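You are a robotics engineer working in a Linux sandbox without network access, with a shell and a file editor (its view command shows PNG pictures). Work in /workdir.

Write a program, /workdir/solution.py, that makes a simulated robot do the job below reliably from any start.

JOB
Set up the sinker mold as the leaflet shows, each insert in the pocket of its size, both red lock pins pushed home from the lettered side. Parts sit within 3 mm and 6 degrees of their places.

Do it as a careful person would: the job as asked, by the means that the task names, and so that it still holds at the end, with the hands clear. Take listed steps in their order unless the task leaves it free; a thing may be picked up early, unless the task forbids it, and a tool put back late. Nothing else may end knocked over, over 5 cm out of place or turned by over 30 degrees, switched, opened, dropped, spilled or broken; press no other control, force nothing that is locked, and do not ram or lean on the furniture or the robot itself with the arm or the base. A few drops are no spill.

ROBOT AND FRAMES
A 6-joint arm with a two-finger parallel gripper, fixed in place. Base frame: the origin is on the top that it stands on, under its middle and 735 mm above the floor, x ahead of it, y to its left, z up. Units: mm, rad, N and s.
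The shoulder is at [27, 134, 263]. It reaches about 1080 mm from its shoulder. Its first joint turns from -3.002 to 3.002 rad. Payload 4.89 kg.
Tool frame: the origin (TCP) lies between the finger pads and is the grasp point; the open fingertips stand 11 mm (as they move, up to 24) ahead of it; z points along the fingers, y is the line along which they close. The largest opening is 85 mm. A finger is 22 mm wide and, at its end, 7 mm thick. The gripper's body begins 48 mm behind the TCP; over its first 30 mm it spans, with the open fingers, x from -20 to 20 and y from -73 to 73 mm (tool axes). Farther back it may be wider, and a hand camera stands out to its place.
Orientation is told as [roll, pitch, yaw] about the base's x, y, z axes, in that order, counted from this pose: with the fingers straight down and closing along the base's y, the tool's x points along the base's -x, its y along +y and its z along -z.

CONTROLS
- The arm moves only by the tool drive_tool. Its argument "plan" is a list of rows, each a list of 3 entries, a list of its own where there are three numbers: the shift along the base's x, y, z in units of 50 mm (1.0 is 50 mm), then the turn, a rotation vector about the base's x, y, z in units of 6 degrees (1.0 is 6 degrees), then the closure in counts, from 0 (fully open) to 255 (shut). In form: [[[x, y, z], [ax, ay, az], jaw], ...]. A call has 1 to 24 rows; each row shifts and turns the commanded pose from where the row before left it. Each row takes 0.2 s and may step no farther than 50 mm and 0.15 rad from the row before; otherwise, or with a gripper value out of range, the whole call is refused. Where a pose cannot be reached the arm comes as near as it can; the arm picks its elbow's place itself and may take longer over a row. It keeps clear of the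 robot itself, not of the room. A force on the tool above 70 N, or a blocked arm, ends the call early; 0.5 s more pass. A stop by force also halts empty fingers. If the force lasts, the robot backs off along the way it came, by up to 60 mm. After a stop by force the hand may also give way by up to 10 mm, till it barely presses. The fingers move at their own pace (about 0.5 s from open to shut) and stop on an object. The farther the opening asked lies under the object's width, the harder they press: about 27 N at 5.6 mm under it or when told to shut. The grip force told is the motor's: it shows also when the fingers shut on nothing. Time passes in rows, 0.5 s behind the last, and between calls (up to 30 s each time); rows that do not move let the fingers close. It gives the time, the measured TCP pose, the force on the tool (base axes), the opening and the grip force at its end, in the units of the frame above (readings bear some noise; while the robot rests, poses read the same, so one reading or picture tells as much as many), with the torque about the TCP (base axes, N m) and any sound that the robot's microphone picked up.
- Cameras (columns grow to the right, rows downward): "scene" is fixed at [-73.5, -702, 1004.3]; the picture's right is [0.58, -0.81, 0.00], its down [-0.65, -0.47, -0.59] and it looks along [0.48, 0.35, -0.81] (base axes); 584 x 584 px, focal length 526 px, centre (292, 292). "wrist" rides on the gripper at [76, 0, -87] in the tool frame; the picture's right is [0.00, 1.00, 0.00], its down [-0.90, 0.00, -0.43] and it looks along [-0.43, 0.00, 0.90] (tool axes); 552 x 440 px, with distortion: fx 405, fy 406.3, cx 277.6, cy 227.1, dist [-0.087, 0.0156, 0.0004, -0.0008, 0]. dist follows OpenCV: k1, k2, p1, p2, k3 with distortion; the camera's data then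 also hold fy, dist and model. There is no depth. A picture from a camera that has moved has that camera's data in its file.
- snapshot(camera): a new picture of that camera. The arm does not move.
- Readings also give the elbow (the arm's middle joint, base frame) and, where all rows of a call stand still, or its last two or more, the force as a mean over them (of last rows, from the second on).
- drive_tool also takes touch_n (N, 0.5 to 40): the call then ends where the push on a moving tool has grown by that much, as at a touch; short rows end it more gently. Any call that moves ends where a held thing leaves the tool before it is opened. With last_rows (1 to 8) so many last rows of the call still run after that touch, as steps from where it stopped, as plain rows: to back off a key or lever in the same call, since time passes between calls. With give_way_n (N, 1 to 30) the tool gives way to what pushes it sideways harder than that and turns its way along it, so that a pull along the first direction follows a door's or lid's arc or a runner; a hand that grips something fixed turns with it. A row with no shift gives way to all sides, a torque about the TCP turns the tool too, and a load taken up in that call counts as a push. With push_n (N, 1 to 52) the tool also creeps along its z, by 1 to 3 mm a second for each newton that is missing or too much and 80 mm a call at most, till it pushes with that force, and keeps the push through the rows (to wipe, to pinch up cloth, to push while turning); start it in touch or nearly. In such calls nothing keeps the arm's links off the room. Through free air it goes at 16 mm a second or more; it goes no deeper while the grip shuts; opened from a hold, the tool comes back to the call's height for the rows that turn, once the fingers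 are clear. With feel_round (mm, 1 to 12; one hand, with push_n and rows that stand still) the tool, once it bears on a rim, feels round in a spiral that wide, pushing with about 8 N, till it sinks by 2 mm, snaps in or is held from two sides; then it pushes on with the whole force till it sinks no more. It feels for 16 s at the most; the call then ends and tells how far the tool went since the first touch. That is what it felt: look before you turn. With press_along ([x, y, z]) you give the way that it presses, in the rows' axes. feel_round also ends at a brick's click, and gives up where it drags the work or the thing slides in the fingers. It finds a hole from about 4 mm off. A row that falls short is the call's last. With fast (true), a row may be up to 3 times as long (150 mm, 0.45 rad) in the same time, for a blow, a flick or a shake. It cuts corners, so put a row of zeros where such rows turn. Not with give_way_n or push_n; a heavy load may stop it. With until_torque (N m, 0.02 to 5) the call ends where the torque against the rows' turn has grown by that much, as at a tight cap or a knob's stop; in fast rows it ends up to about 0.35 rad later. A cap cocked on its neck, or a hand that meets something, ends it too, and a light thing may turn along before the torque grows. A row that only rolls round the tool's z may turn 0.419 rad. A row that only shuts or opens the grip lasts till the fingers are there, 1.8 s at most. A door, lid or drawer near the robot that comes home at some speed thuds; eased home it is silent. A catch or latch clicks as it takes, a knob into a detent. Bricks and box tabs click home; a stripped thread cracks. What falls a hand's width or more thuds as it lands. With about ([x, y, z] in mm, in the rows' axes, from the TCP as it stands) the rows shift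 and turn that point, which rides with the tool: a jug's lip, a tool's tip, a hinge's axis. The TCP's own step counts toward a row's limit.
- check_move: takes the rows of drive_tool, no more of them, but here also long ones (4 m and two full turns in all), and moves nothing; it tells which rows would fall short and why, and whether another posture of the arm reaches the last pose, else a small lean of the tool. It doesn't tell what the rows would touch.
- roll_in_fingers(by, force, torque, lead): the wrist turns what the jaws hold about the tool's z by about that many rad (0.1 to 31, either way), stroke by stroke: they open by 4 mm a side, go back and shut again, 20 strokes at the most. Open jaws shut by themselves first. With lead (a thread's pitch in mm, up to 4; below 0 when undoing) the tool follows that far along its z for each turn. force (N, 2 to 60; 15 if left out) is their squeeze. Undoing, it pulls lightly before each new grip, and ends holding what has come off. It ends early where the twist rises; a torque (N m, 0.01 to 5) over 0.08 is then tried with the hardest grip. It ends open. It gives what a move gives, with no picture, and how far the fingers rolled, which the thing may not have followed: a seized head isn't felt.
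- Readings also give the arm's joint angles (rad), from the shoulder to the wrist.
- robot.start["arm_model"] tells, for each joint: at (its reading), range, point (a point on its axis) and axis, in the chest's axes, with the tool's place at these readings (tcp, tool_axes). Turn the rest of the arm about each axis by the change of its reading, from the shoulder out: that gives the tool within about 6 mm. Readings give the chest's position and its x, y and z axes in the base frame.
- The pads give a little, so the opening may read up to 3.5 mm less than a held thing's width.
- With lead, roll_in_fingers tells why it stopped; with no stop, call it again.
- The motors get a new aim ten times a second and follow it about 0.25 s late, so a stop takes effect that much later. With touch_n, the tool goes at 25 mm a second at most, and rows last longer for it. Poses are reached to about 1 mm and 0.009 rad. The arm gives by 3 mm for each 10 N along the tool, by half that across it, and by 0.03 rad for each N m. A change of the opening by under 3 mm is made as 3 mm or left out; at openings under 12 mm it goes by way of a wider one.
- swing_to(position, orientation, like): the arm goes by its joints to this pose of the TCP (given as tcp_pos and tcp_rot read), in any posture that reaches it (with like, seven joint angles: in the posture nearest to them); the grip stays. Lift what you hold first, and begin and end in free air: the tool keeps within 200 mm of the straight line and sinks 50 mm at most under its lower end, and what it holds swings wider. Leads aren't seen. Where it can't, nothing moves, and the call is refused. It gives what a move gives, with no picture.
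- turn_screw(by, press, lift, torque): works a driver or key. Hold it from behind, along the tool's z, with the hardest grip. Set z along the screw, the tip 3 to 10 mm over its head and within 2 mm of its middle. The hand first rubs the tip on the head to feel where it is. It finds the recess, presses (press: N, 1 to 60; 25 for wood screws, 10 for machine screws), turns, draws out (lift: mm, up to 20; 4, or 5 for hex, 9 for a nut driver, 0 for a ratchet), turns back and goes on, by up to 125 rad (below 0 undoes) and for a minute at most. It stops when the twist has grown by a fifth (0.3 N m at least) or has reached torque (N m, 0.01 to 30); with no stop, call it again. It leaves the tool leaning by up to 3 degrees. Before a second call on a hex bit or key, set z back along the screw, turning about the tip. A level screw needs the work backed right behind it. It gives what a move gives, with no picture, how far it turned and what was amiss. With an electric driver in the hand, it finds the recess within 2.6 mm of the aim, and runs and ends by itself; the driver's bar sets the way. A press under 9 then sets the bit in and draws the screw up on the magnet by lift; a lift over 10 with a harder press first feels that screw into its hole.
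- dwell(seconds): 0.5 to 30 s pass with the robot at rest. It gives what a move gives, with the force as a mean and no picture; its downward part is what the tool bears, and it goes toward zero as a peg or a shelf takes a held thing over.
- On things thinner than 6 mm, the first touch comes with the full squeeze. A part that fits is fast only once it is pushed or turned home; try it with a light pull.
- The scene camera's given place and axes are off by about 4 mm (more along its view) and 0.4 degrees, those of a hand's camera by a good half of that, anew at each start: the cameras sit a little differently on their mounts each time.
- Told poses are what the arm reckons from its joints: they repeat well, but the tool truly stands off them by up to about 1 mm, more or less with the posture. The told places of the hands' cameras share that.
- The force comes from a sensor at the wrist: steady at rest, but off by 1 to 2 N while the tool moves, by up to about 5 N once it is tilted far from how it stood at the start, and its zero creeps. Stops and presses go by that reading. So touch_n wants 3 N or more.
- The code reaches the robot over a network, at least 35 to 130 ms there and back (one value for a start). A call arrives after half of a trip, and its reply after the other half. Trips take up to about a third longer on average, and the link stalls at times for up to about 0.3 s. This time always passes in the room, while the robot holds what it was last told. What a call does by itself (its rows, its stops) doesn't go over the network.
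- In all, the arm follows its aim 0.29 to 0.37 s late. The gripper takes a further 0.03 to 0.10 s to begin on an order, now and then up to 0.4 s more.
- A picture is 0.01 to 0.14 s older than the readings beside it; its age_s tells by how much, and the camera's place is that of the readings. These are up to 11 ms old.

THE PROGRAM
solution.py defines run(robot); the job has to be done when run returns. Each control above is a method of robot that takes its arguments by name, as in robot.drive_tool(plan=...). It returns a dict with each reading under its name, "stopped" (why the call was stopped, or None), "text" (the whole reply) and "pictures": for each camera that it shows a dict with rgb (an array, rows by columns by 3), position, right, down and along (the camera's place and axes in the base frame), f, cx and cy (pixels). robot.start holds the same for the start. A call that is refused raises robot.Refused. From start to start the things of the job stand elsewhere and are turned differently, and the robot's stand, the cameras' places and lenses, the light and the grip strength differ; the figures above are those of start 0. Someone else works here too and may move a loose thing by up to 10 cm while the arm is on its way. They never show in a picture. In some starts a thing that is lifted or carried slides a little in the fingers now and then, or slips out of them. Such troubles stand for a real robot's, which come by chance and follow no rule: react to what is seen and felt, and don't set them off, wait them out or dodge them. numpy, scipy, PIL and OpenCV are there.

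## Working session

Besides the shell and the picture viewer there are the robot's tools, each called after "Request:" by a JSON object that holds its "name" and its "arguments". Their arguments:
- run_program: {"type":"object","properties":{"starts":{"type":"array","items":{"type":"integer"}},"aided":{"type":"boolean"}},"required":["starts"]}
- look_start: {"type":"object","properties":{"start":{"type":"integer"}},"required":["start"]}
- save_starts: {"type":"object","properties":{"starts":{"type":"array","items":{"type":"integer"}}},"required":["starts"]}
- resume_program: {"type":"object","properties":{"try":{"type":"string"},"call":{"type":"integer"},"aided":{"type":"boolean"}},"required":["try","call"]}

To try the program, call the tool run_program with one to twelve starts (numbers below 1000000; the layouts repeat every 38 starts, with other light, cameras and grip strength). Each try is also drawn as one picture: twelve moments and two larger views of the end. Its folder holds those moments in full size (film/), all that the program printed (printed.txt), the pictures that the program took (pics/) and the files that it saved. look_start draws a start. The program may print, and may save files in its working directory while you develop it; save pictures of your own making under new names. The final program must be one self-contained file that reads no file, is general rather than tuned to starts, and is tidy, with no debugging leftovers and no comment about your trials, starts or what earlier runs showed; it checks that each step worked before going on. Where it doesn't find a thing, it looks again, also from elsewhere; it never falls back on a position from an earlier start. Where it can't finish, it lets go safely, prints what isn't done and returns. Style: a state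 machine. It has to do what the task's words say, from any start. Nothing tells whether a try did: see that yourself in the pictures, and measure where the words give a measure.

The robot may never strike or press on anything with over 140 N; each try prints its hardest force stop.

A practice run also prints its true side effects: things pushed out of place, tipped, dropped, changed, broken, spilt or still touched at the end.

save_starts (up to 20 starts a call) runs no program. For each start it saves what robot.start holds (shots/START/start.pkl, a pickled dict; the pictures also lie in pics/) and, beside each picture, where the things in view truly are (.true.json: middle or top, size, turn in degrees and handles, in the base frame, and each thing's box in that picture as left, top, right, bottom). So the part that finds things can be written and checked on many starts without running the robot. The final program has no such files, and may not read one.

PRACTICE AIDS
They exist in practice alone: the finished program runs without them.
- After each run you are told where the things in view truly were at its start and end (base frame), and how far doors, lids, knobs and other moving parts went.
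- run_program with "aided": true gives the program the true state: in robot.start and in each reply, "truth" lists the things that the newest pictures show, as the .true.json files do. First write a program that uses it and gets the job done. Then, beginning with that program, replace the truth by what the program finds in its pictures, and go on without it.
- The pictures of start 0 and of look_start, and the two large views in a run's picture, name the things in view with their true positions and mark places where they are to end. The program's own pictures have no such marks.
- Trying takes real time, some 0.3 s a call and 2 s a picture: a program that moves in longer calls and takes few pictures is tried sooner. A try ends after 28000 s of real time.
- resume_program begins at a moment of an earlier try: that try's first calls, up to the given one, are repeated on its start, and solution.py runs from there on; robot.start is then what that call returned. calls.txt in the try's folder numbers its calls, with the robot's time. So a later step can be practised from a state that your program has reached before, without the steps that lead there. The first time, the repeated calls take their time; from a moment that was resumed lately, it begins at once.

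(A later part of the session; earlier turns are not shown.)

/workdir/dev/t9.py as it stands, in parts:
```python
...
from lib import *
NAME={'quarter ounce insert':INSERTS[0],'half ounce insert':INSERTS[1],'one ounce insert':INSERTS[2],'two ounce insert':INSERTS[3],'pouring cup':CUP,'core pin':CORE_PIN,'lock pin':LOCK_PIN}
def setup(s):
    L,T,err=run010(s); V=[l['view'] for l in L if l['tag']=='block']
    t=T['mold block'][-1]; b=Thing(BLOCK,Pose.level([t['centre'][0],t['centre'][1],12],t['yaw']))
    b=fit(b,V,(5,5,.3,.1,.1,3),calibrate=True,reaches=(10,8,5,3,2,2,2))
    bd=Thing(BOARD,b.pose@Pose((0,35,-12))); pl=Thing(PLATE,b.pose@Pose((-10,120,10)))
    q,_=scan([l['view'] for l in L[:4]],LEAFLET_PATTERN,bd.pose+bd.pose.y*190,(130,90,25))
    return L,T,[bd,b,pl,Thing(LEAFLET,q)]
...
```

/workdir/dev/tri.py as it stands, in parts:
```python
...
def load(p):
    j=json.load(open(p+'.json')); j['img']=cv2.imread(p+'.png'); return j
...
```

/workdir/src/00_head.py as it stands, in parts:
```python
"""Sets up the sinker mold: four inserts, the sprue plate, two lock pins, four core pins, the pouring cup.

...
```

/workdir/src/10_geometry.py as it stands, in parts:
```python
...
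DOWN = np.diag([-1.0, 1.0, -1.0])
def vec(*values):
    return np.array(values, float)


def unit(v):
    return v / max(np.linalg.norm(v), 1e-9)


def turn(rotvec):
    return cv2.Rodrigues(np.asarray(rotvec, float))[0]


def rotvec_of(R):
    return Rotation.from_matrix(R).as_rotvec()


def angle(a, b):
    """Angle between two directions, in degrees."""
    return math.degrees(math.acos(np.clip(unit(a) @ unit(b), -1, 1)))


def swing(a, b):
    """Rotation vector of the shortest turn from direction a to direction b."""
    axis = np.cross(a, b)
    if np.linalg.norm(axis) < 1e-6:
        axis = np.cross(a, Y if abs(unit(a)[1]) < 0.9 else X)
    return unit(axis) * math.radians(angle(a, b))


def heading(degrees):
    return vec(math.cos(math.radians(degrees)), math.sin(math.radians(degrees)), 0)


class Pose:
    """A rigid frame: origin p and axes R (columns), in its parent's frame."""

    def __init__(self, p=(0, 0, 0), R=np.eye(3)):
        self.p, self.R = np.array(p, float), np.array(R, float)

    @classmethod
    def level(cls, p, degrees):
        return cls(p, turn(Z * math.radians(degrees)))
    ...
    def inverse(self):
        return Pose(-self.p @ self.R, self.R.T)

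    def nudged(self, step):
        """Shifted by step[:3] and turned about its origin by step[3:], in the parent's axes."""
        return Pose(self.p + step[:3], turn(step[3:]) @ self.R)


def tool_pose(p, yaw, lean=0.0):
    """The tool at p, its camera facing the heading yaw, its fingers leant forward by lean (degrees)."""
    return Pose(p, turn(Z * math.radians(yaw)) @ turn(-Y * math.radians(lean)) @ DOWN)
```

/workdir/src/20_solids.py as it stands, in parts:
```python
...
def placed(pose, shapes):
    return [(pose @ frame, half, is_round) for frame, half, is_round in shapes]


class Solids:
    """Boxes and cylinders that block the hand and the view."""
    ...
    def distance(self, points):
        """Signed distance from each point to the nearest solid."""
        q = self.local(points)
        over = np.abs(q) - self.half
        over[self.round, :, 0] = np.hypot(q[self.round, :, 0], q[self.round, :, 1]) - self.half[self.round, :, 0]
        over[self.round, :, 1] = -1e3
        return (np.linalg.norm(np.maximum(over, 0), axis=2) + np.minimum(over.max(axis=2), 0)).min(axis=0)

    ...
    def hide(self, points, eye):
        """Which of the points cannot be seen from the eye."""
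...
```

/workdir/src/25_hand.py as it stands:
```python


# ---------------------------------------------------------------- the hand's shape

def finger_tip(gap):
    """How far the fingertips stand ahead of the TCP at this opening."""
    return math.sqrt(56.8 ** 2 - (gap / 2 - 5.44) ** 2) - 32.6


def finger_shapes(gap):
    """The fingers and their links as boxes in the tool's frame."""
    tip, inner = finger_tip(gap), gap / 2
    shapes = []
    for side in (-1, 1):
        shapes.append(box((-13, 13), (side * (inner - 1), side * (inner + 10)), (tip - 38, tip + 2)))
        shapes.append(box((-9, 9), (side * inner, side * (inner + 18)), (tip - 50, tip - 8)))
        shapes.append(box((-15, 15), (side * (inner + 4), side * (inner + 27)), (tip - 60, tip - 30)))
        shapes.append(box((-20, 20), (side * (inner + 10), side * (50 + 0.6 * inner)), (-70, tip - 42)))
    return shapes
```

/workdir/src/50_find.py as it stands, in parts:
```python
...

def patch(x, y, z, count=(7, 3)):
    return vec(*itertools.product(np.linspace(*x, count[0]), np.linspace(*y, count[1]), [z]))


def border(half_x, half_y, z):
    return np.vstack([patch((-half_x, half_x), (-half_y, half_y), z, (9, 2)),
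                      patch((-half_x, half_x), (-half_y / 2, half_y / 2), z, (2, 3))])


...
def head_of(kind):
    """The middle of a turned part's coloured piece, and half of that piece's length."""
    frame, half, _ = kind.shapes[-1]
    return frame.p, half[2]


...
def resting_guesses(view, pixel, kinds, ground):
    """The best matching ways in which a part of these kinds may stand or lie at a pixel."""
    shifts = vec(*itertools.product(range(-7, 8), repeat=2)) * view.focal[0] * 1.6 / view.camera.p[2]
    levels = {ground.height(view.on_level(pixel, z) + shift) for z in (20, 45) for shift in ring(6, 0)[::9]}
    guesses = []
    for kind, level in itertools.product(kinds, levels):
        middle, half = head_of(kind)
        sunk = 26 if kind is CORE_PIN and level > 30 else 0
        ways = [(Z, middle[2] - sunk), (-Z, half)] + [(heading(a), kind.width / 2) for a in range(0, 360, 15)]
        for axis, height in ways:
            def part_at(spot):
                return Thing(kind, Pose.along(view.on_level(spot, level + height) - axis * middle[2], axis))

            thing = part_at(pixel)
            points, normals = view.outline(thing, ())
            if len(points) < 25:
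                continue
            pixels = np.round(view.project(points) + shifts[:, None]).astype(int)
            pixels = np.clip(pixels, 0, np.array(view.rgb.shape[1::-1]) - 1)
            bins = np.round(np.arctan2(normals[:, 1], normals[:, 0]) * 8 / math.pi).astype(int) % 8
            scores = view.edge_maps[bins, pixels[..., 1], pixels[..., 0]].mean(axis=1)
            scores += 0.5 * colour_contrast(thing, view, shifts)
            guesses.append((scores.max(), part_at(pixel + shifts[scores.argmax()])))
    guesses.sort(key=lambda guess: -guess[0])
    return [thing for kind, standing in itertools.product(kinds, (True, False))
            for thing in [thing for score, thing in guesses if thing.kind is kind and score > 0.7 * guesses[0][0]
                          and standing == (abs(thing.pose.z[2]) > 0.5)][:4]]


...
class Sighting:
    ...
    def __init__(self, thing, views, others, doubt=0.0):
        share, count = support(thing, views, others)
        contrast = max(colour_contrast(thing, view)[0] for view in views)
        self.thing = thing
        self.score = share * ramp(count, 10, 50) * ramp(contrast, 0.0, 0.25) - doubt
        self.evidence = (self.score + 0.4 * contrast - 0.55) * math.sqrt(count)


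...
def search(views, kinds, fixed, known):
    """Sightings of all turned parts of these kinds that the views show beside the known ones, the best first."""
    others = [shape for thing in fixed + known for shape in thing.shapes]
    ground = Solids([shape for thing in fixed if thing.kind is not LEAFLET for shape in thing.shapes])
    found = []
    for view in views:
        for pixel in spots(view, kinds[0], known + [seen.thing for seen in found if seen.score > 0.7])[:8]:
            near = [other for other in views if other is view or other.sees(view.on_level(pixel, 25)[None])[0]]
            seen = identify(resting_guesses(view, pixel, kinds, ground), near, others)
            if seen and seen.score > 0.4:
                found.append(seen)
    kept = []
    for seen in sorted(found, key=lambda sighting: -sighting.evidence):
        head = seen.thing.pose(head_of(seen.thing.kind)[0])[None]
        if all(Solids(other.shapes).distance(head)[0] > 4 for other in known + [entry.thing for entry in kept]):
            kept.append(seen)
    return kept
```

```bash
cd /workdir; python - <<'E'
p='/workdir/src/50_find.py'; s=open(p).read()
s=s.replace('''        sunk = 26 if kind is CORE_PIN and level > 30 else 0
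        ways = [(Z, middle[2] - sunk), (-Z, half)] + [(heading(a), kind.width / 2) for a in range(0, 360, 15)]
''','''        ways = [(-Z, half)] + [(heading(a), kind.width / 2) for a in range(0, 360, 15)]
        if kind not in PINS:
            ways.append((Z, middle[2]))
        if level > 40 and kind.sink:
            ways.append((Z, middle[2] - kind.sink))
''')
s=s.replace("        self.thing = thing\n        self.score","        self.thing, self.views = thing, views\n        self.score")
open(p,'w').write(s)
p='/workdir/src/10_geometry.py'; s=open(p).read()
s=s.replace('''class Pose:''','''def basis(z, y):
    """The axes with this z, and with y as near to the given one as can be."""
    x = unit(np.cross(y, z))
    return np.c_[x, np.cross(unit(z), x), unit(z)]


class Pose:''')
open(p,'w').write(s)
E
cat > src/30_kinds.py <<'E'


# ---------------------------------------------------------------- the things of the job

def ring(radius, z, x=0.0):
    t = np.linspace(0, 2 * math.pi, 36, endpoint=False)
    return np.c_[x + radius * np.cos(t), radius * np.sin(t), np.full(36, z)]


def patch(x, y, z, count=(7, 3)):
    return vec(*itertools.product(np.linspace(*x, count[0]), np.linspace(*y, count[1]), [z]))


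def corners(shape):
    frame, half, _ = shape
    return frame(half * vec(*itertools.product((-1, 1), repeat=3)))


class Kind:
    """A thing's shape in its own frame: solids, convex point clouds for its outline, loops seen from +z.

    A part is gripped across width; from above, the fingertips come down to the height grip.
    sink is how deep it stands in a hole of the kit.
    """

    def __init__(self, name, colour, shapes, clouds, loops=(), width=0.0, grip=0.0, sink=0.0):
        self.name, self.colour, self.shapes, self.clouds, self.loops = name, colour, shapes, clouds, loops
        self.width, self.grip, self.sink = width, grip, sink
        self.points = np.vstack(clouds)
        self.probes = self.points[::6]
        self.length = self.points[:, 2].max()
        self.middle = Z * self.length / 2


def turned(name, colour, pieces, bores, **more):
    """A turned part, tip at its origin, from pieces (radius, start, end, start's chamfer, end's chamfer)."""
    shapes = [rod(r, (a, b)) for r, a, b, _, _ in pieces]
    clouds = [np.vstack([ring(r - ca, a), ring(r, a + ca), ring(r, b - cb), ring(r - cb, b)])
              for r, a, b, ca, cb in pieces]
    return Kind(name, colour, shapes, clouds, [ring(*bore) for bore in bores], 2 * pieces[-1][0], **more)


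def flat(name, colour, half_x, half_y, top, holes, **more):
    """A slab with holes (x, radius) along its middle."""
    slab = box((-half_x, half_x), (-half_y, half_y), (0, top))
    loops = [corners(slab)[[1, 3, 7, 5]]] + [ring(r, top, x) for x, r in holes]
    kind = Kind(name, colour, [slab], [corners(slab)], loops, 2 * half_y, **more)
    kind.probes = patch((-half_x, half_x), (-half_y, half_y), 0, (19, 4))
    return kind


POCKETS, POSTS, BOARD_TOP = (-60, -20, 20, 60), (-94, 94), 12.0
INSERTS = [turned(f"{size} oz insert", "brass", [(r, 0, 36, 1.2, 0.8)], [(r - 4, 36)], grip=20.5, sink=18)
           for size, r in (("1/4", 10), ("1/2", 12), ("1", 14), ("2", 16))]
LOCK_PIN = turned("lock pin", "red", [(3, 0, 40, 1.2, 0), (8, 40, 58, 1, 1.5)], [], grip=42)
CORE_PIN = turned("core pin", "copper", [(2.5, 0, 36, 1.2, 0), (6.9, 36, 58, 0.7, 2)], [], grip=39, sink=26)
CUP = turned("pouring cup", "copper", [(6, 0, 10, 1, 0), (11.1, 10, 30, 1.2, 0)], [(9.5, 30)], grip=13, sink=10)
PINS = [LOCK_PIN, CORE_PIN]
PLATE = flat("sprue plate", "steel", 108, 22, 12, [(x, 3) for x in POCKETS] + [(x, 8.5) for x in POSTS] + [(0, 6.5)])

BLOCK = flat("mold block", "slate", 108, 30, 30, [(x, kind.width / 2 + 0.5) for x, kind in zip(POCKETS, INSERTS)])
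BLOCK.shapes += [rod(8, (30, 76), x) for x in POSTS]
BLOCK.clouds += [np.vstack([ring(8, 30, x), ring(8, 74, x), ring(6, 76, x)]) for x in POSTS]

# The board carries two pin racks, two cradles, two bars and a cup holder.
BOARD = flat("board", "green", 280, 140, BOARD_TOP, [])
BOARD.shapes += [box((158, 257), (y - 12, y + 12), (12, 42)) for y in (-75, -15)]
BOARD.shapes += [box((x - 9, x + 9), (67, 102), (12, 27)) for x in (-200, 200)]
BOARD.shapes += [box((x - 3, x + 3), (48, 67), (12, 19)) for x in (-200, 200)]
BOARD.shapes += [box((x - 5, x + 5), (55, 115), (12, 22)) for x in (-60, 40)]
BOARD.shapes += [box((-270, -240), (65, 95), (12, 32))]

# The leaflet is a sheet that leans back over its foot; its origin is the middle of the lower edge.
SHEET = Pose(R=turn(X * math.radians(-27)))
SHEET_SHAPES = placed(SHEET, [box((-210, 210), (0, 3), (0, 297))])
LEAFLET = Kind("leaflet", "paper", SHEET_SHAPES + [box((-210, 210), (0, 193), (0, 3)), box((-200, 200), (85, 180), (0, 150))],
               [corners(SHEET_SHAPES[0])], width=3)

TABLE = box((-2000, 2000), (-2000, 2000), (-100, 0))
ROBOT_STAND = [box((-110, 155), (-210, 130), (70, 104)), rod(110, (0, 70)), rod(80, (104, 330), 60), rod(40, (104, 1200), -80, -168)]


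class Thing:
    def __init__(self, kind, pose):
        self.kind, self.pose = kind, pose

    middle = property(lambda self: self.pose(self.kind.middle))
    shapes = property(lambda self: placed(self.pose, self.kind.shapes))
    tilt = property(lambda self: angle(self.pose.z, Z))


def shapes_of(things):
    return [shape for thing in things for shape in thing.shapes]


class Step:
    """One part's seat in the block's frame: it enters along -z, for depth mm, with the fingers closing along y."""

    def __init__(self, kind, name, seat, depth):
        self.kind, self.name, self.seat, self.depth = kind, name, seat, depth


def leaflet_steps():
    steps = [Step(kind, kind.name, Pose((x, 0, 12)), 18) for kind, x in zip(INSERTS, POCKETS)]
    steps.append(Step(PLATE, PLATE.name, Pose((0, 0, 48)), 28))
    steps += [Step(LOCK_PIN, f"lock pin {i + 1}", Pose((x, 18, 64), basis(-Y, X)), 26) for i, x in enumerate(POSTS)]
    steps += [Step(CORE_PIN, f"core pin {i + 1}", Pose((x, 0, 24)), 36) for i, x in enumerate(POCKETS)]
    return steps + [Step(CUP, CUP.name, Pose((0, 0, 50)), 10)]
E
python - <<'E'
p='/workdir/src/50_find.py'; s=open(p).read()
a=s.index("def patch("); b=s.index("def border(")
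s=s[:a]+s[b:]
s=s.replace("others = [shape for thing in fixed + known for shape in thing.shapes]","others = shapes_of(fixed + known)").replace("Solids([shape for thing in fixed if thing.kind is not LEAFLET for shape in thing.shapes])","Solids(shapes_of(thing for thing in fixed if thing.kind is not LEAFLET))")
open(p,'w').write(s)
E
cat >> src/25_hand.py <<'E'


def hand_balls(gap):
    """The hand with its camera as balls in the tool's frame: rows of x, y, z, radius."""
    tip, inner = finger_tip(gap), gap / 2
    half = [(x, inner + 3.5, tip - 3.5 - 7 * i, 3.5) for x in (-7.5, 0, 7.5) for i in range(5)]
    half += [(x, inner + y, tip - 0.5, 0.5) for x in (-10.5, 10.5) for y in (0.5, 6.5)]
    half += [(0, inner + 10, tip - 20, 8), (0, inner + 12, tip - 31, 11), (0, inner + 14, tip - 44, 14),
             (0, 28 + 0.6 * inner, (tip - 107) / 2, 18), (0, 44 + 0.22 * inner, -65, 20), (0, 20, -68, 20)]
    body = [(0, 0, -105, 42), (0, 0, -140, 42), (0, 0, -175, 44), (0, 0, -205, 46), (78, 0, -97, 26), (50, 0, -115, 26)]
    return np.vstack([half, vec(*half) * (1, -1, 1, 1), body])
E
cat > src/60_arm.py <<'E'


# ---------------------------------------------------------------- the arm

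class Dropped(Exception):
    """What the hand held is gone."""


class Blocked(Exception):
    """The arm did not get where it was sent."""


class Kinematics:
    """Joint angles for a pose of the tool, in the posture with the elbow up."""

    def __init__(self, start):
        model, chest = start["arm_model"], vec(*start["chest position"])
        point, axis = np.array(model["point"]) + chest, np.array(model["axis"])
        in_plane = point - np.outer(point @ axis[1], axis[1])
        self.origin, self.offset = point[0], (point[5] - point[0]) @ axis[1]
        self.upper, self.fore = np.linalg.norm(in_plane[3] - in_plane[1]), np.linalg.norm(in_plane[4] - in_plane[3])
        self.wrist = abs((point[6] - point[5]) @ axis[5])
        self.hand = np.linalg.norm(np.cross(model["tcp"] + chest - point[5], axis[5]))
        self.low, self.high = np.array(model["range"])[[0, 1, 3, 4, 5, 6]].T + [[0.05], [-0.05]]
        self.low[2], self.low[4], self.high[4] = 0.3, 0.45, math.pi - 0.45

    def solve(self, tool):
        """The six angles, and the wrist and forearm as balls."""
        centre = tool.p - self.hand * tool.z
        x, y, _ = centre - self.origin
        first = math.atan2(y, x) - math.asin(min(1.0, self.offset / math.hypot(x, y)))
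        out, side = heading(math.degrees(first)), heading(math.degrees(first) + 90)
        back = unit(np.cross(side, tool.z))
        knuckle = centre + self.wrist * back
        far, high = (knuckle - self.origin) @ out, (knuckle - self.origin)[2]
        elbow = math.acos(np.clip((far ** 2 + high ** 2 - self.upper ** 2 - self.fore ** 2) / (2 * self.upper * self.fore), -1, 1))
        shoulder = math.atan2(far, high) - math.atan2(self.fore * math.sin(elbow), self.upper + self.fore * math.cos(elbow))
        angles = vec(first, shoulder, elbow, shoulder + elbow - math.atan2(back[2], -back @ out),
                     math.radians(angle(tool.z, side)), math.atan2(np.cross(back, tool.x) @ tool.z, back @ tool.x))
        end, forearm = knuckle - 127 * side, out * math.sin(shoulder + elbow) + Z * math.cos(shoulder + elbow)
        balls = [centre, knuckle, knuckle - 64 * side, end, end - 80 * forearm, end - 160 * forearm]
        return angles, np.c_[balls, [58, 58, 46, 58, 46, 46]]

    def reaches(self, angles):
        return bool(np.all((angles > self.low) & (angles < self.high)))

    def split(self, tool):
        """Position, tilt and yaw; the yaw is unwrapped so that it moves on with the last joint."""
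        tilt = swing(-Z, tool.z)
        yaw = math.radians(Pose(R=turn(-tilt) @ tool.R @ DOWN).yaw)
        angles = self.solve(tool)[0]
        return np.r_[tool.p, tilt, yaw + math.tau * round((angles[0] - angles[5] - yaw) / math.tau)]

    def between(self, start, goal, step):
        """Poses from start (left out) to goal, at most step mm and one row's turn apart."""
        a, b = self.split(start), self.split(goal)
        count = math.ceil(max(np.linalg.norm((b - a)[:3]) / step, (np.linalg.norm((b - a)[3:6]) + abs(b - a)[6]) / 0.145, 0.1))
        return [Pose(v[:3], turn(v[3:6]) @ turn(Z * v[6]) @ DOWN) for v in np.linspace(a, b, count + 1)[1:]]


class Arm:
    """Sends rows to the robot and keeps track of the commanded pose (aim) and the measured one (tool)."""

    def __init__(self, robot):
        self.robot, self.joints = robot, Kinematics(robot.start)
        self.read(robot.start)
        self.aim, self.jaw, self.held = self.tool, 0, None

    def read(self, reply):
        self.tool = Pose(reply["tcp_pos"], Rotation.from_euler("xyz", reply["tcp_rot"]).as_matrix() @ DOWN)
        self.gap, self.force = reply["finger_gap"], vec(*reply.get("mean force", reply["ft_force"]))
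        self.reply = reply  # DEV

    def follow(self, poses, **options):
        """Runs one row for each pose. False if a touch, a force or the arm's reach ended it early."""
        for first in range(0, len(poses), 24):
            rows, aims = [], [self.aim]
            for pose in poses[first:first + 24]:
                step = np.r_[np.round(pose.p - aims[-1].p, 1), np.round(rotvec_of(pose.R @ aims[-1].R.T), 3)]
                aims.append(aims[-1].nudged(step))
                rows.append([list(step[:3] / 50), list(step[3:] / math.radians(6)), self.jaw])
            reply = self.robot.drive_tool(plan=rows, **options)
            self.read(reply)
            off = np.r_[self.tool.p - aims[-1].p, rotvec_of(self.tool.R @ aims[-1].R.T)]
            arrived = not reply["stopped"] and np.linalg.norm(off[:3]) < 5 and np.linalg.norm(off[3:]) < 0.05
            if not arrived and "touch_n" not in options: dev("not arrived", off, reply["text"][:300])  # DEV
            if arrived:
                self.aim = aims[-1].nudged(0.25 * off)
            elif reply["stopped"] and len(aims) > 1 and "touch_n" in options:
                way = unit(aims[-1].p - aims[0].p)
                self.aim = aims[-1] + way * (off[:3] @ way)
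            else:
                self.aim = self.tool
            if self.held and self.gap < self.held - 5:
                dev("dropped", self.gap, reply["stopped"])  # DEV
                self.held = None
                raise Dropped
            if not arrived:
                return False
        return True

    def line(self, goal, step=48.0, **options):
        return self.follow(self.joints.between(self.aim, goal, step), **options)

    def through(self, legs):
        """Moves freely through (pose, step) legs and comes to rest."""
        poses = [self.aim]
        for goal, step in legs:
            if np.linalg.norm(goal.p - poses[-1].p) > 0.3 or np.linalg.norm(rotvec_of(goal.R @ poses[-1].R.T)) > 0.003:
                poses += self.joints.between(poses[-1], goal, step) + [goal]
        if not self.follow(poses[1:]):
            raise Blocked

    def rest(self, rows=3):
        self.follow([self.aim] * rows)

    def set_opening(self, gap):
        """Takes effect with the next rows."""
        self.jaw, self.held = int(np.clip(round((85.2 - gap) * 3), 0, 255)), None

    def open(self, gap):
        self.set_opening(gap)
        self.rest(1)

    def close_on(self, width):
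        """Shuts the fingers; True if they then hold something of that width."""
        self.open(0)
        if -2.6 < self.gap - width < 1.5:
            self.held = width
        return bool(self.held)
E
cat > src/70_plan.py <<'E'


# ---------------------------------------------------------------- planning grips, places and routes

class Grip:
    """A way to take a part. pitch is the angle between the fingers and the part's axis, 0 from its head end."""

    def __init__(self, thing, tool, pitch, cost):
        self.tool, self.pitch, self.cost, self.opening = tool, pitch, cost, None
        held = tool.inverse() @ thing.pose
        self.hold = Pose(held.p, basis(held.z, Y))


def plate_grips(thing):
    pose, tip = thing.pose, finger_tip(PLATE.width)
    for sign, (depth, cost) in itertools.product((1, -1), ((-5, 0), (2, 6))):
        yield Grip(thing, Pose(pose(Z * (depth + tip)), basis(-pose.z, sign * pose.y)), 0, cost)


def turned_grips(thing, board_yaw):
    kind, axis, tip = thing.kind, thing.pose.z, finger_tip(thing.kind.width)
    head, half = head_of(kind)
    if 40 < thing.tilt < 140:
        sides, pitches = [Z], (30, 45, 60, 90, 135)
    else:
        sides, pitches = [heading(board_yaw + a) for a in range(0, 360, 15)], (0, 30, 45, 110, 135)
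    for side, pitch, sign in itertools.product(sides, pitches, (1, -1)):
        side, sin, cos = -basis(axis, side)[:, 1] * -1, math.sin(math.radians(pitch)), math.cos(math.radians(pitch))
        R = basis(-cos * axis - sin * side, sign * np.cross(axis, side))
        lean = angle(R[:, 2], -Z)
        if lean > 63 or (pitch == 0 and sign < 0):
            continue
        if pitch == 0:
            yield Grip(thing, Pose(thing.pose(Z * (kind.grip + tip)), R), 0, 0)
            continue
        # The pad's leading corner goes past the axis by dip, level with the place along.
        corner = R[:, 2] * tip - R[:, 0] * np.sign(R[:, 0] @ side) * 11 * min(abs(90 - pitch) / 40, 1)
        floor = 37 if kind is CORE_PIN else 5
        along = head[2] + 5 * (kind is LOCK_PIN) if pitch >= 90 else max(head[2], floor + 22 * sin)
        for dip in {min(kind.width / 2 - 2, 11), 11}:
            yield Grip(thing, Pose(thing.pose(Z * along) - dip * side - corner, R), pitch, 0.1 * lean + 11 - dip)


class Planner:
    """Judges poses of the tool among a set of obstacles."""

    def __init__(self, arm, shapes):
        self.arm, self.joints = arm, arm.joints
        self.shapes = shapes + [TABLE] + ROBOT_STAND
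        self.solids = Solids(self.shapes)

    def room(self, tool, gap, load=None):
        """The least free room round hand, wrist and load at a pose; very low where the arm cannot reach."""
        angles, wrist = self.joints.solve(tool)
        if not self.joints.reaches(angles):
            return -1e3
        hand = hand_balls(gap)
        balls = [np.c_[tool(hand[:, :3]), hand[:, 3]], wrist]
        if load:
            balls.append(np.c_[(tool @ load.pose)(load.kind.probes), np.zeros(len(load.kind.probes))])
        balls = np.vstack(balls)
        return (self.solids.distance(balls[:, :3]) - balls[:, 3]).min()

    def effort(self, tool, start):
        """A small cost for turning the wrist far and for nearing its singular pose."""
        here, there = self.joints.solve(start)[0], self.joints.solve(tool)[0]
        return abs(there[5] - here[5]) + 3 * (there[4] - math.pi / 2) ** 2

    def descent_cost(self, tool, gap, least=1.0):
        """The cost of coming straight down to a pose, higher in a tight place; None if it cannot be done."""
        if self.room(tool, gap) < least:
            return None
        room = min(self.room(tool + Z * height, gap) for height in (7, 18, 35, 60))
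        return None if room < least + 0.5 else 2 * max(8 - room, 0)

    def usable(self, grips, width):
        """The grips that the hand can take, the best first, each with its opening."""
        kept = []
        for grip in grips:
            for extra, cost in ((16, 0), (8, 6)):
                tight = self.descent_cost(grip.tool, width + extra)
                if tight is not None and self.room(grip.tool, width) > 1:
                    grip.opening = width + extra
                    grip.cost += cost + tight + self.effort(grip.tool, self.arm.aim)
                    kept.append(grip)
                    break
        return sorted(kept, key=lambda grip: grip.cost)

    def route(self, goal, gap, load, hub):
        """Up, across and down to the goal, no higher than need be; by way of the hub if straight across fails."""
        start = self.arm.aim
        near = np.linalg.norm((goal.p - start.p)[:2]) < 12 and np.linalg.norm(rotvec_of(goal.R @ start.R.T)) < 0.2
        if near:
            return [start, Pose(np.r_[goal.p[:2], max(start.p[2], goal.p[2])], goal.R)]
        solids, self.solids = self.solids, Solids(self.shapes + [(TABLE[0] + Z * 46, *TABLE[1:])])
        try:
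            for by_hub, height in itertools.product((False, True), np.arange(max(start.p[2], goal.p[2]), 620, 15)):
                stops = [start] + [hub] * by_hub + [goal]
                stops = [Pose(np.r_[stop.p[:2], height], stop.R) for stop in stops]
                poses = (pose for a, b in zip(stops, stops[1:]) for pose in [a] + self.joints.between(a, b, 14))
                if all(self.room(pose, gap, load) > 9 for pose in poses):
                    return stops
        finally:
            self.solids = solids
        raise Blocked

    def viewpoint(self, point, height, yaws, back=0.0):
        """A pose from which the camera sees a point, the TCP height above it and back short of it."""
        options = []
        for (rank, yaw), lean, more in itertools.product(enumerate(yaws), (0, 18, -18, 36), (0, 45, 110)):
            tool = tool_pose(point, yaw, lean)
            tool = tool + tool.x * back - tool.z * (height + more)
            options.append((0.4 * rank + 0.25 * abs(lean) + 0.08 * more, tool))
        for _, tool in sorted(options, key=lambda option: option[0]):
            if self.room(tool, 85) > 14 and not self.solids.hide((point + Z * 8)[None], tool((76, 0, -87)))[0]:
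                return tool
        return None
E
```

```text
(no output)
```

```bash
cd /workdir; ls; ls src dev; wc -l src/*; cat src/00_head.py src/10_geometry.py src/20_solids.py src/25_hand.py
```

```text
dev
pics
runs
shots
solution.py
src
start0
view
dev:
arm_v0.py
ba0.py
core0.py
exp_base.py
grid.py
lib.py
mont.py
t1.py
t10.py
t11.py
t2.py
t3.py
t4.py
t5.py
t6.py
t7.py
t8.py
t9.py
tab.py
tri.py
zoom.py

src:
00_head.py
10_geometry.py
20_solids.py
25_hand.py
30_kinds.py
40_view.py
50_find.py
60_arm.py
70_plan.py
   14 src/00_head.py
   89 src/10_geometry.py
   56 src/20_solids.py
   30 src/25_hand.py
  108 src/30_kinds.py
  169 src/40_view.py
  150 src/50_find.py
  130 src/60_arm.py
  117 src/70_plan.py
  863 total
"""Sets up the sinker mold: four inserts, the sprue plate, two lock pins, four core pins, the pouring cup.

Every thing is found by its colour and then measured by fitting its edges to the pictures. Each part is
looked at before it is gripped, measured again in the hand, eased into its place and checked there.
Lengths are in mm, forces in N.
"""
import functools
import itertools
import math

import cv2
import numpy as np
from scipy import ndimage
from scipy.spatial.transform import Rotation


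# ---------------------------------------------------------------- geometry

X, Y, Z = np.eye(3)
DOWN = np.diag([-1.0, 1.0, -1.0])


def vec(*values):
    return np.array(values, float)


def unit(v):
    return v / max(np.linalg.norm(v), 1e-9)


def turn(rotvec):
    return cv2.Rodrigues(np.asarray(rotvec, float))[0]


def rotvec_of(R):
    return Rotation.from_matrix(R).as_rotvec()


def angle(a, b):
    """Angle between two directions, in degrees."""
    return math.degrees(math.acos(np.clip(unit(a) @ unit(b), -1, 1)))


def swing(a, b):
    """Rotation vector of the shortest turn from direction a to direction b."""
    axis = np.cross(a, b)
    if np.linalg.norm(axis) < 1e-6:
        axis = np.cross(a, Y if abs(unit(a)[1]) < 0.9 else X)
    return unit(axis) * math.radians(angle(a, b))


def heading(degrees):
    return vec(math.cos(math.radians(degrees)), math.sin(math.radians(degrees)), 0)


def basis(z, y):
    """The axes with this z, and with y as near to the given one as can be."""
    x = unit(np.cross(y, z))
    return np.c_[x, np.cross(unit(z), x), unit(z)]


class Pose:
    """A rigid frame: origin p and axes R (columns), in its parent's frame."""

    def __init__(self, p=(0, 0, 0), R=np.eye(3)):
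        self.p, self.R = np.array(p, float), np.array(R, float)

    @classmethod
    def level(cls, p, degrees):
        return cls(p, turn(Z * math.radians(degrees)))

    @classmethod
    def along(cls, p, axis):
        return cls(p, turn(swing(Z, axis)))

    x = property(lambda self: self.R[:, 0])
    y = property(lambda self: self.R[:, 1])
    z = property(lambda self: self.R[:, 2])
    yaw = property(lambda self: math.degrees(math.atan2(self.R[1, 0], self.R[0, 0])))

    def __call__(self, points):
        return np.asarray(points, float) @ self.R.T + self.p

    def local(self, points):
        return (np.asarray(points, float) - self.p) @ self.R

    def __matmul__(self, other):
        return Pose(self(other.p), self.R @ other.R)

    def __add__(self, shift):
        return Pose(self.p + shift, self.R)

    def inverse(self):
        return Pose(-self.p @ self.R, self.R.T)

    def nudged(self, step):
        """Shifted by step[:3] and turned about its origin by step[3:], in the parent's axes."""
        return Pose(self.p + step[:3], turn(step[3:]) @ self.R)


def tool_pose(p, yaw, lean=0.0):
    """The tool at p, its camera facing the heading yaw, its fingers leant forward by lean (degrees)."""
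    return Pose(p, turn(Z * math.radians(yaw)) @ turn(-Y * math.radians(lean)) @ DOWN)


def box(x, y, z):
    """A box from its three (low, high) ranges, as (pose, half sizes, round)."""
    low, high = np.sort(vec(x, y, z), axis=1).T
    return Pose((low + high) / 2), (high - low) / 2, False


def rod(radius, z, x=0.0, y=0.0):
    """A cylinder along z over the range z, as (pose, half sizes, round)."""
    return Pose((x, y, sum(z) / 2)), vec(radius, radius, abs(z[1] - z[0]) / 2), True


def placed(pose, shapes):
    return [(pose @ frame, half, is_round) for frame, half, is_round in shapes]


class Solids:
    """Boxes and cylinders that block the hand and the view."""

    def __init__(self, shapes):
        self.p = np.array([frame.p for frame, _, _ in shapes])
        self.R = np.array([frame.R for frame, _, _ in shapes])
        self.half = np.array([half for _, half, _ in shapes])[:, None]
        self.round = np.array([is_round for _, _, is_round in shapes])

    def local(self, points):
        return (points - self.p[:, None]) @ self.R

    def distance(self, points):
        """Signed distance from each point to the nearest solid."""
        q = self.local(points)
        over = np.abs(q) - self.half
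        over[self.round, :, 0] = np.hypot(q[self.round, :, 0], q[self.round, :, 1]) - self.half[self.round, :, 0]
        over[self.round, :, 1] = -1e3
        return (np.linalg.norm(np.maximum(over, 0), axis=2) + np.minimum(over.max(axis=2), 0)).min(axis=0)

    def height(self, point):
        """The height of the highest surface at the point's place on the table."""
        line = vec(*point[:2], 0) + np.outer(np.arange(0.5, 100), Z)
        return line[self.distance(line) < 0, 2].max(initial=-0.5) + 0.5

    def hide(self, points, eye):
        """Which of the points cannot be seen from the eye."""
        q = self.local(points)
        way = self.local(eye[None]) - q + 1e-9
        half = np.maximum(self.half - 1.0, 0.5)
        a, b = (-half - q) / way, (half - q) / way
        enter, leave = np.minimum(a, b), np.maximum(a, b)
        flat, flat_way = q[self.round, :, :2], way[self.round, :, :2]
        speed = (flat_way ** 2).sum(axis=2)
        middle = -(flat * flat_way).sum(axis=2) / speed
        chord = middle ** 2 - ((flat ** 2).sum(axis=2) - half[self.round, :, 0] ** 2) / speed
        chord = np.where(chord > 0, np.sqrt(np.abs(chord)), -1)
        enter[self.round, :, 0], leave[self.round, :, 0] = middle - chord, middle + chord
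        return (np.maximum(enter.max(axis=2), 0) < np.minimum(leave.min(axis=2), 1)).any(axis=0)


# ---------------------------------------------------------------- the hand's shape

def finger_tip(gap):
    """How far the fingertips stand ahead of the TCP at this opening."""
    return math.sqrt(56.8 ** 2 - (gap / 2 - 5.44) ** 2) - 32.6


def finger_shapes(gap):
    """The fingers and their links as boxes in the tool's frame."""
    tip, inner = finger_tip(gap), gap / 2
    shapes = []
    for side in (-1, 1):
        shapes.append(box((-13, 13), (side * (inner - 1), side * (inner + 10)), (tip - 38, tip + 2)))
        shapes.append(box((-9, 9), (side * inner, side * (inner + 18)), (tip - 50, tip - 8)))
        shapes.append(box((-15, 15), (side * (inner + 4), side * (inner + 27)), (tip - 60, tip - 30)))
        shapes.append(box((-20, 20), (side * (inner + 10), side * (50 + 0.6 * inner)), (-70, tip - 42)))
    return shapes


def hand_balls(gap):
    """The hand with its camera as balls in the tool's frame: rows of x, y, z, radius."""
    tip, inner = finger_tip(gap), gap / 2
    half = [(x, inner + 3.5, tip - 3.5 - 7 * i, 3.5) for x in (-7.5, 0, 7.5) for i in range(5)]
    half += [(x, inner + y, tip - 0.5, 0.5) for x in (-10.5, 10.5) for y in (0.5, 6.5)]
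    half += [(0, inner + 10, tip - 20, 8), (0, inner + 12, tip - 31, 11), (0, inner + 14, tip - 44, 14),
             (0, 28 + 0.6 * inner, (tip - 107) / 2, 18), (0, 44 + 0.22 * inner, -65, 20), (0, 20, -68, 20)]
    body = [(0, 0, -105, 42), (0, 0, -140, 42), (0, 0, -175, 44), (0, 0, -205, 46), (78, 0, -97, 26), (50, 0, -115, 26)]
    return np.vstack([half, vec(*half) * (1, -1, 1, 1), body])
```

```bash
cd /workdir; cat src/30_kinds.py
```

```text
# ---------------------------------------------------------------- the things of the job

def ring(radius, z, x=0.0):
    t = np.linspace(0, 2 * math.pi, 36, endpoint=False)
    return np.c_[x + radius * np.cos(t), radius * np.sin(t), np.full(36, z)]


def patch(x, y, z, count=(7, 3)):
    return vec(*itertools.product(np.linspace(*x, count[0]), np.linspace(*y, count[1]), [z]))


def corners(shape):
    frame, half, _ = shape
    return frame(half * vec(*itertools.product((-1, 1), repeat=3)))


class Kind:
    """A thing's shape in its own frame: solids, convex point clouds for its outline, loops seen from +z.

    A part is gripped across width; from above, the fingertips come down to the height grip.
    sink is how deep it stands in a hole of the kit.
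    """

    def __init__(self, name, colour, shapes, clouds, loops=(), width=0.0, grip=0.0, sink=0.0):
        self.name, self.colour, self.shapes, self.clouds, self.loops = name, colour, shapes, clouds, loops
        self.width, self.grip, self.sink = width, grip, sink
        self.points = np.vstack(clouds)
        self.probes = self.points[::6]
        self.length = self.points[:, 2].max()
        self.middle = Z * self.length / 2


def turned(name, colour, pieces, bores, **more):
    """A turned part, tip at its origin, from pieces (radius, start, end, start's chamfer, end's chamfer)."""
    shapes = [rod(r, (a, b)) for r, a, b, _, _ in pieces]
    clouds = [np.vstack([ring(r - ca, a), ring(r, a + ca), ring(r, b - cb), ring(r - cb, b)])
              for r, a, b, ca, cb in pieces]
    return Kind(name, colour, shapes, clouds, [ring(*bore) for bore in bores], 2 * pieces[-1][0], **more)


def flat(name, colour, half_x, half_y, top, holes, **more):
    """A slab with holes (x, radius) along its middle."""
    slab = box((-half_x, half_x), (-half_y, half_y), (0, top))
    loops = [corners(slab)[[1, 3, 7, 5]]] + [ring(r, top, x) for x, r in holes]
    kind = Kind(name, colour, [slab], [corners(slab)], loops, 2 * half_y, **more)
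    kind.probes = patch((-half_x, half_x), (-half_y, half_y), 0, (19, 4))
    return kind


POCKETS, POSTS, BOARD_TOP = (-60, -20, 20, 60), (-94, 94), 12.0
INSERTS = [turned(f"{size} oz insert", "brass", [(r, 0, 36, 1.2, 0.8)], [(r - 4, 36)], grip=20.5, sink=18)
           for size, r in (("1/4", 10), ("1/2", 12), ("1", 14), ("2", 16))]
LOCK_PIN = turned("lock pin", "red", [(3, 0, 40, 1.2, 0), (8, 40, 58, 1, 1.5)], [], grip=42)
CORE_PIN = turned("core pin", "copper", [(2.5, 0, 36, 1.2, 0), (6.9, 36, 58, 0.7, 2)], [], grip=39, sink=26)
CUP = turned("pouring cup", "copper", [(6, 0, 10, 1, 0), (11.1, 10, 30, 1.2, 0)], [(9.5, 30)], grip=13, sink=10)
PINS = [LOCK_PIN, CORE_PIN]
PLATE = flat("sprue plate", "steel", 108, 22, 12, [(x, 3) for x in POCKETS] + [(x, 8.5) for x in POSTS] + [(0, 6.5)])

BLOCK = flat("mold block", "slate", 108, 30, 30, [(x, kind.width / 2 + 0.5) for x, kind in zip(POCKETS, INSERTS)])
BLOCK.shapes += [rod(8, (30, 76), x) for x in POSTS]
BLOCK.clouds += [np.vstack([ring(8, 30, x), ring(8, 74, x), ring(6, 76, x)]) for x in POSTS]

# The board carries two pin racks, two cradles, two bars and a cup holder.
BOARD = flat("board", "green", 280, 140, BOARD_TOP, [])
BOARD.shapes += [box((158, 257), (y - 12, y + 12), (12, 42)) for y in (-75, -15)]
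BOARD.shapes += [box((x - 9, x + 9), (67, 102), (12, 27)) for x in (-200, 200)]
BOARD.shapes += [box((x - 3, x + 3), (48, 67), (12, 19)) for x in (-200, 200)]
BOARD.shapes += [box((x - 5, x + 5), (55, 115), (12, 22)) for x in (-60, 40)]
BOARD.shapes += [box((-270, -240), (65, 95), (12, 32))]

# The leaflet is a sheet that leans back over its foot; its origin is the middle of the lower edge.
SHEET = Pose(R=turn(X * math.radians(-27)))
SHEET_SHAPES = placed(SHEET, [box((-210, 210), (0, 3), (0, 297))])
LEAFLET = Kind("leaflet", "paper", SHEET_SHAPES + [box((-210, 210), (0, 193), (0, 3)), box((-200, 200), (85, 180), (0, 150))],
               [corners(SHEET_SHAPES[0])], width=3)

TABLE = box((-2000, 2000), (-2000, 2000), (-100, 0))
ROBOT_STAND = [box((-110, 155), (-210, 130), (70, 104)), rod(110, (0, 70)), rod(80, (104, 330), 60), rod(40, (104, 1200), -80, -168)]


class Thing:
    def __init__(self, kind, pose):
        self.kind, self.pose = kind, pose

    middle = property(lambda self: self.pose(self.kind.middle))
    shapes = property(lambda self: placed(self.pose, self.kind.shapes))
    tilt = property(lambda self: angle(self.pose.z, Z))


def shapes_of(things):
    return [shape for thing in things for shape in thing.shapes]


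class Step:
    """One part's seat in the block's frame: it enters along -z, for depth mm, with the fingers closing along y."""

    def __init__(self, kind, name, seat, depth):
        self.kind, self.name, self.seat, self.depth = kind, name, seat, depth


def leaflet_steps():
    steps = [Step(kind, kind.name, Pose((x, 0, 12)), 18) for kind, x in zip(INSERTS, POCKETS)]
    steps.append(Step(PLATE, PLATE.name, Pose((0, 0, 48)), 28))
    steps += [Step(LOCK_PIN, f"lock pin {i + 1}", Pose((x, 18, 64), basis(-Y, X)), 26) for i, x in enumerate(POSTS)]
    steps += [Step(CORE_PIN, f"core pin {i + 1}", Pose((x, 0, 24)), 36) for i, x in enumerate(POCKETS)]
    return steps + [Step(CUP, CUP.name, Pose((0, 0, 50)), 10)]
```

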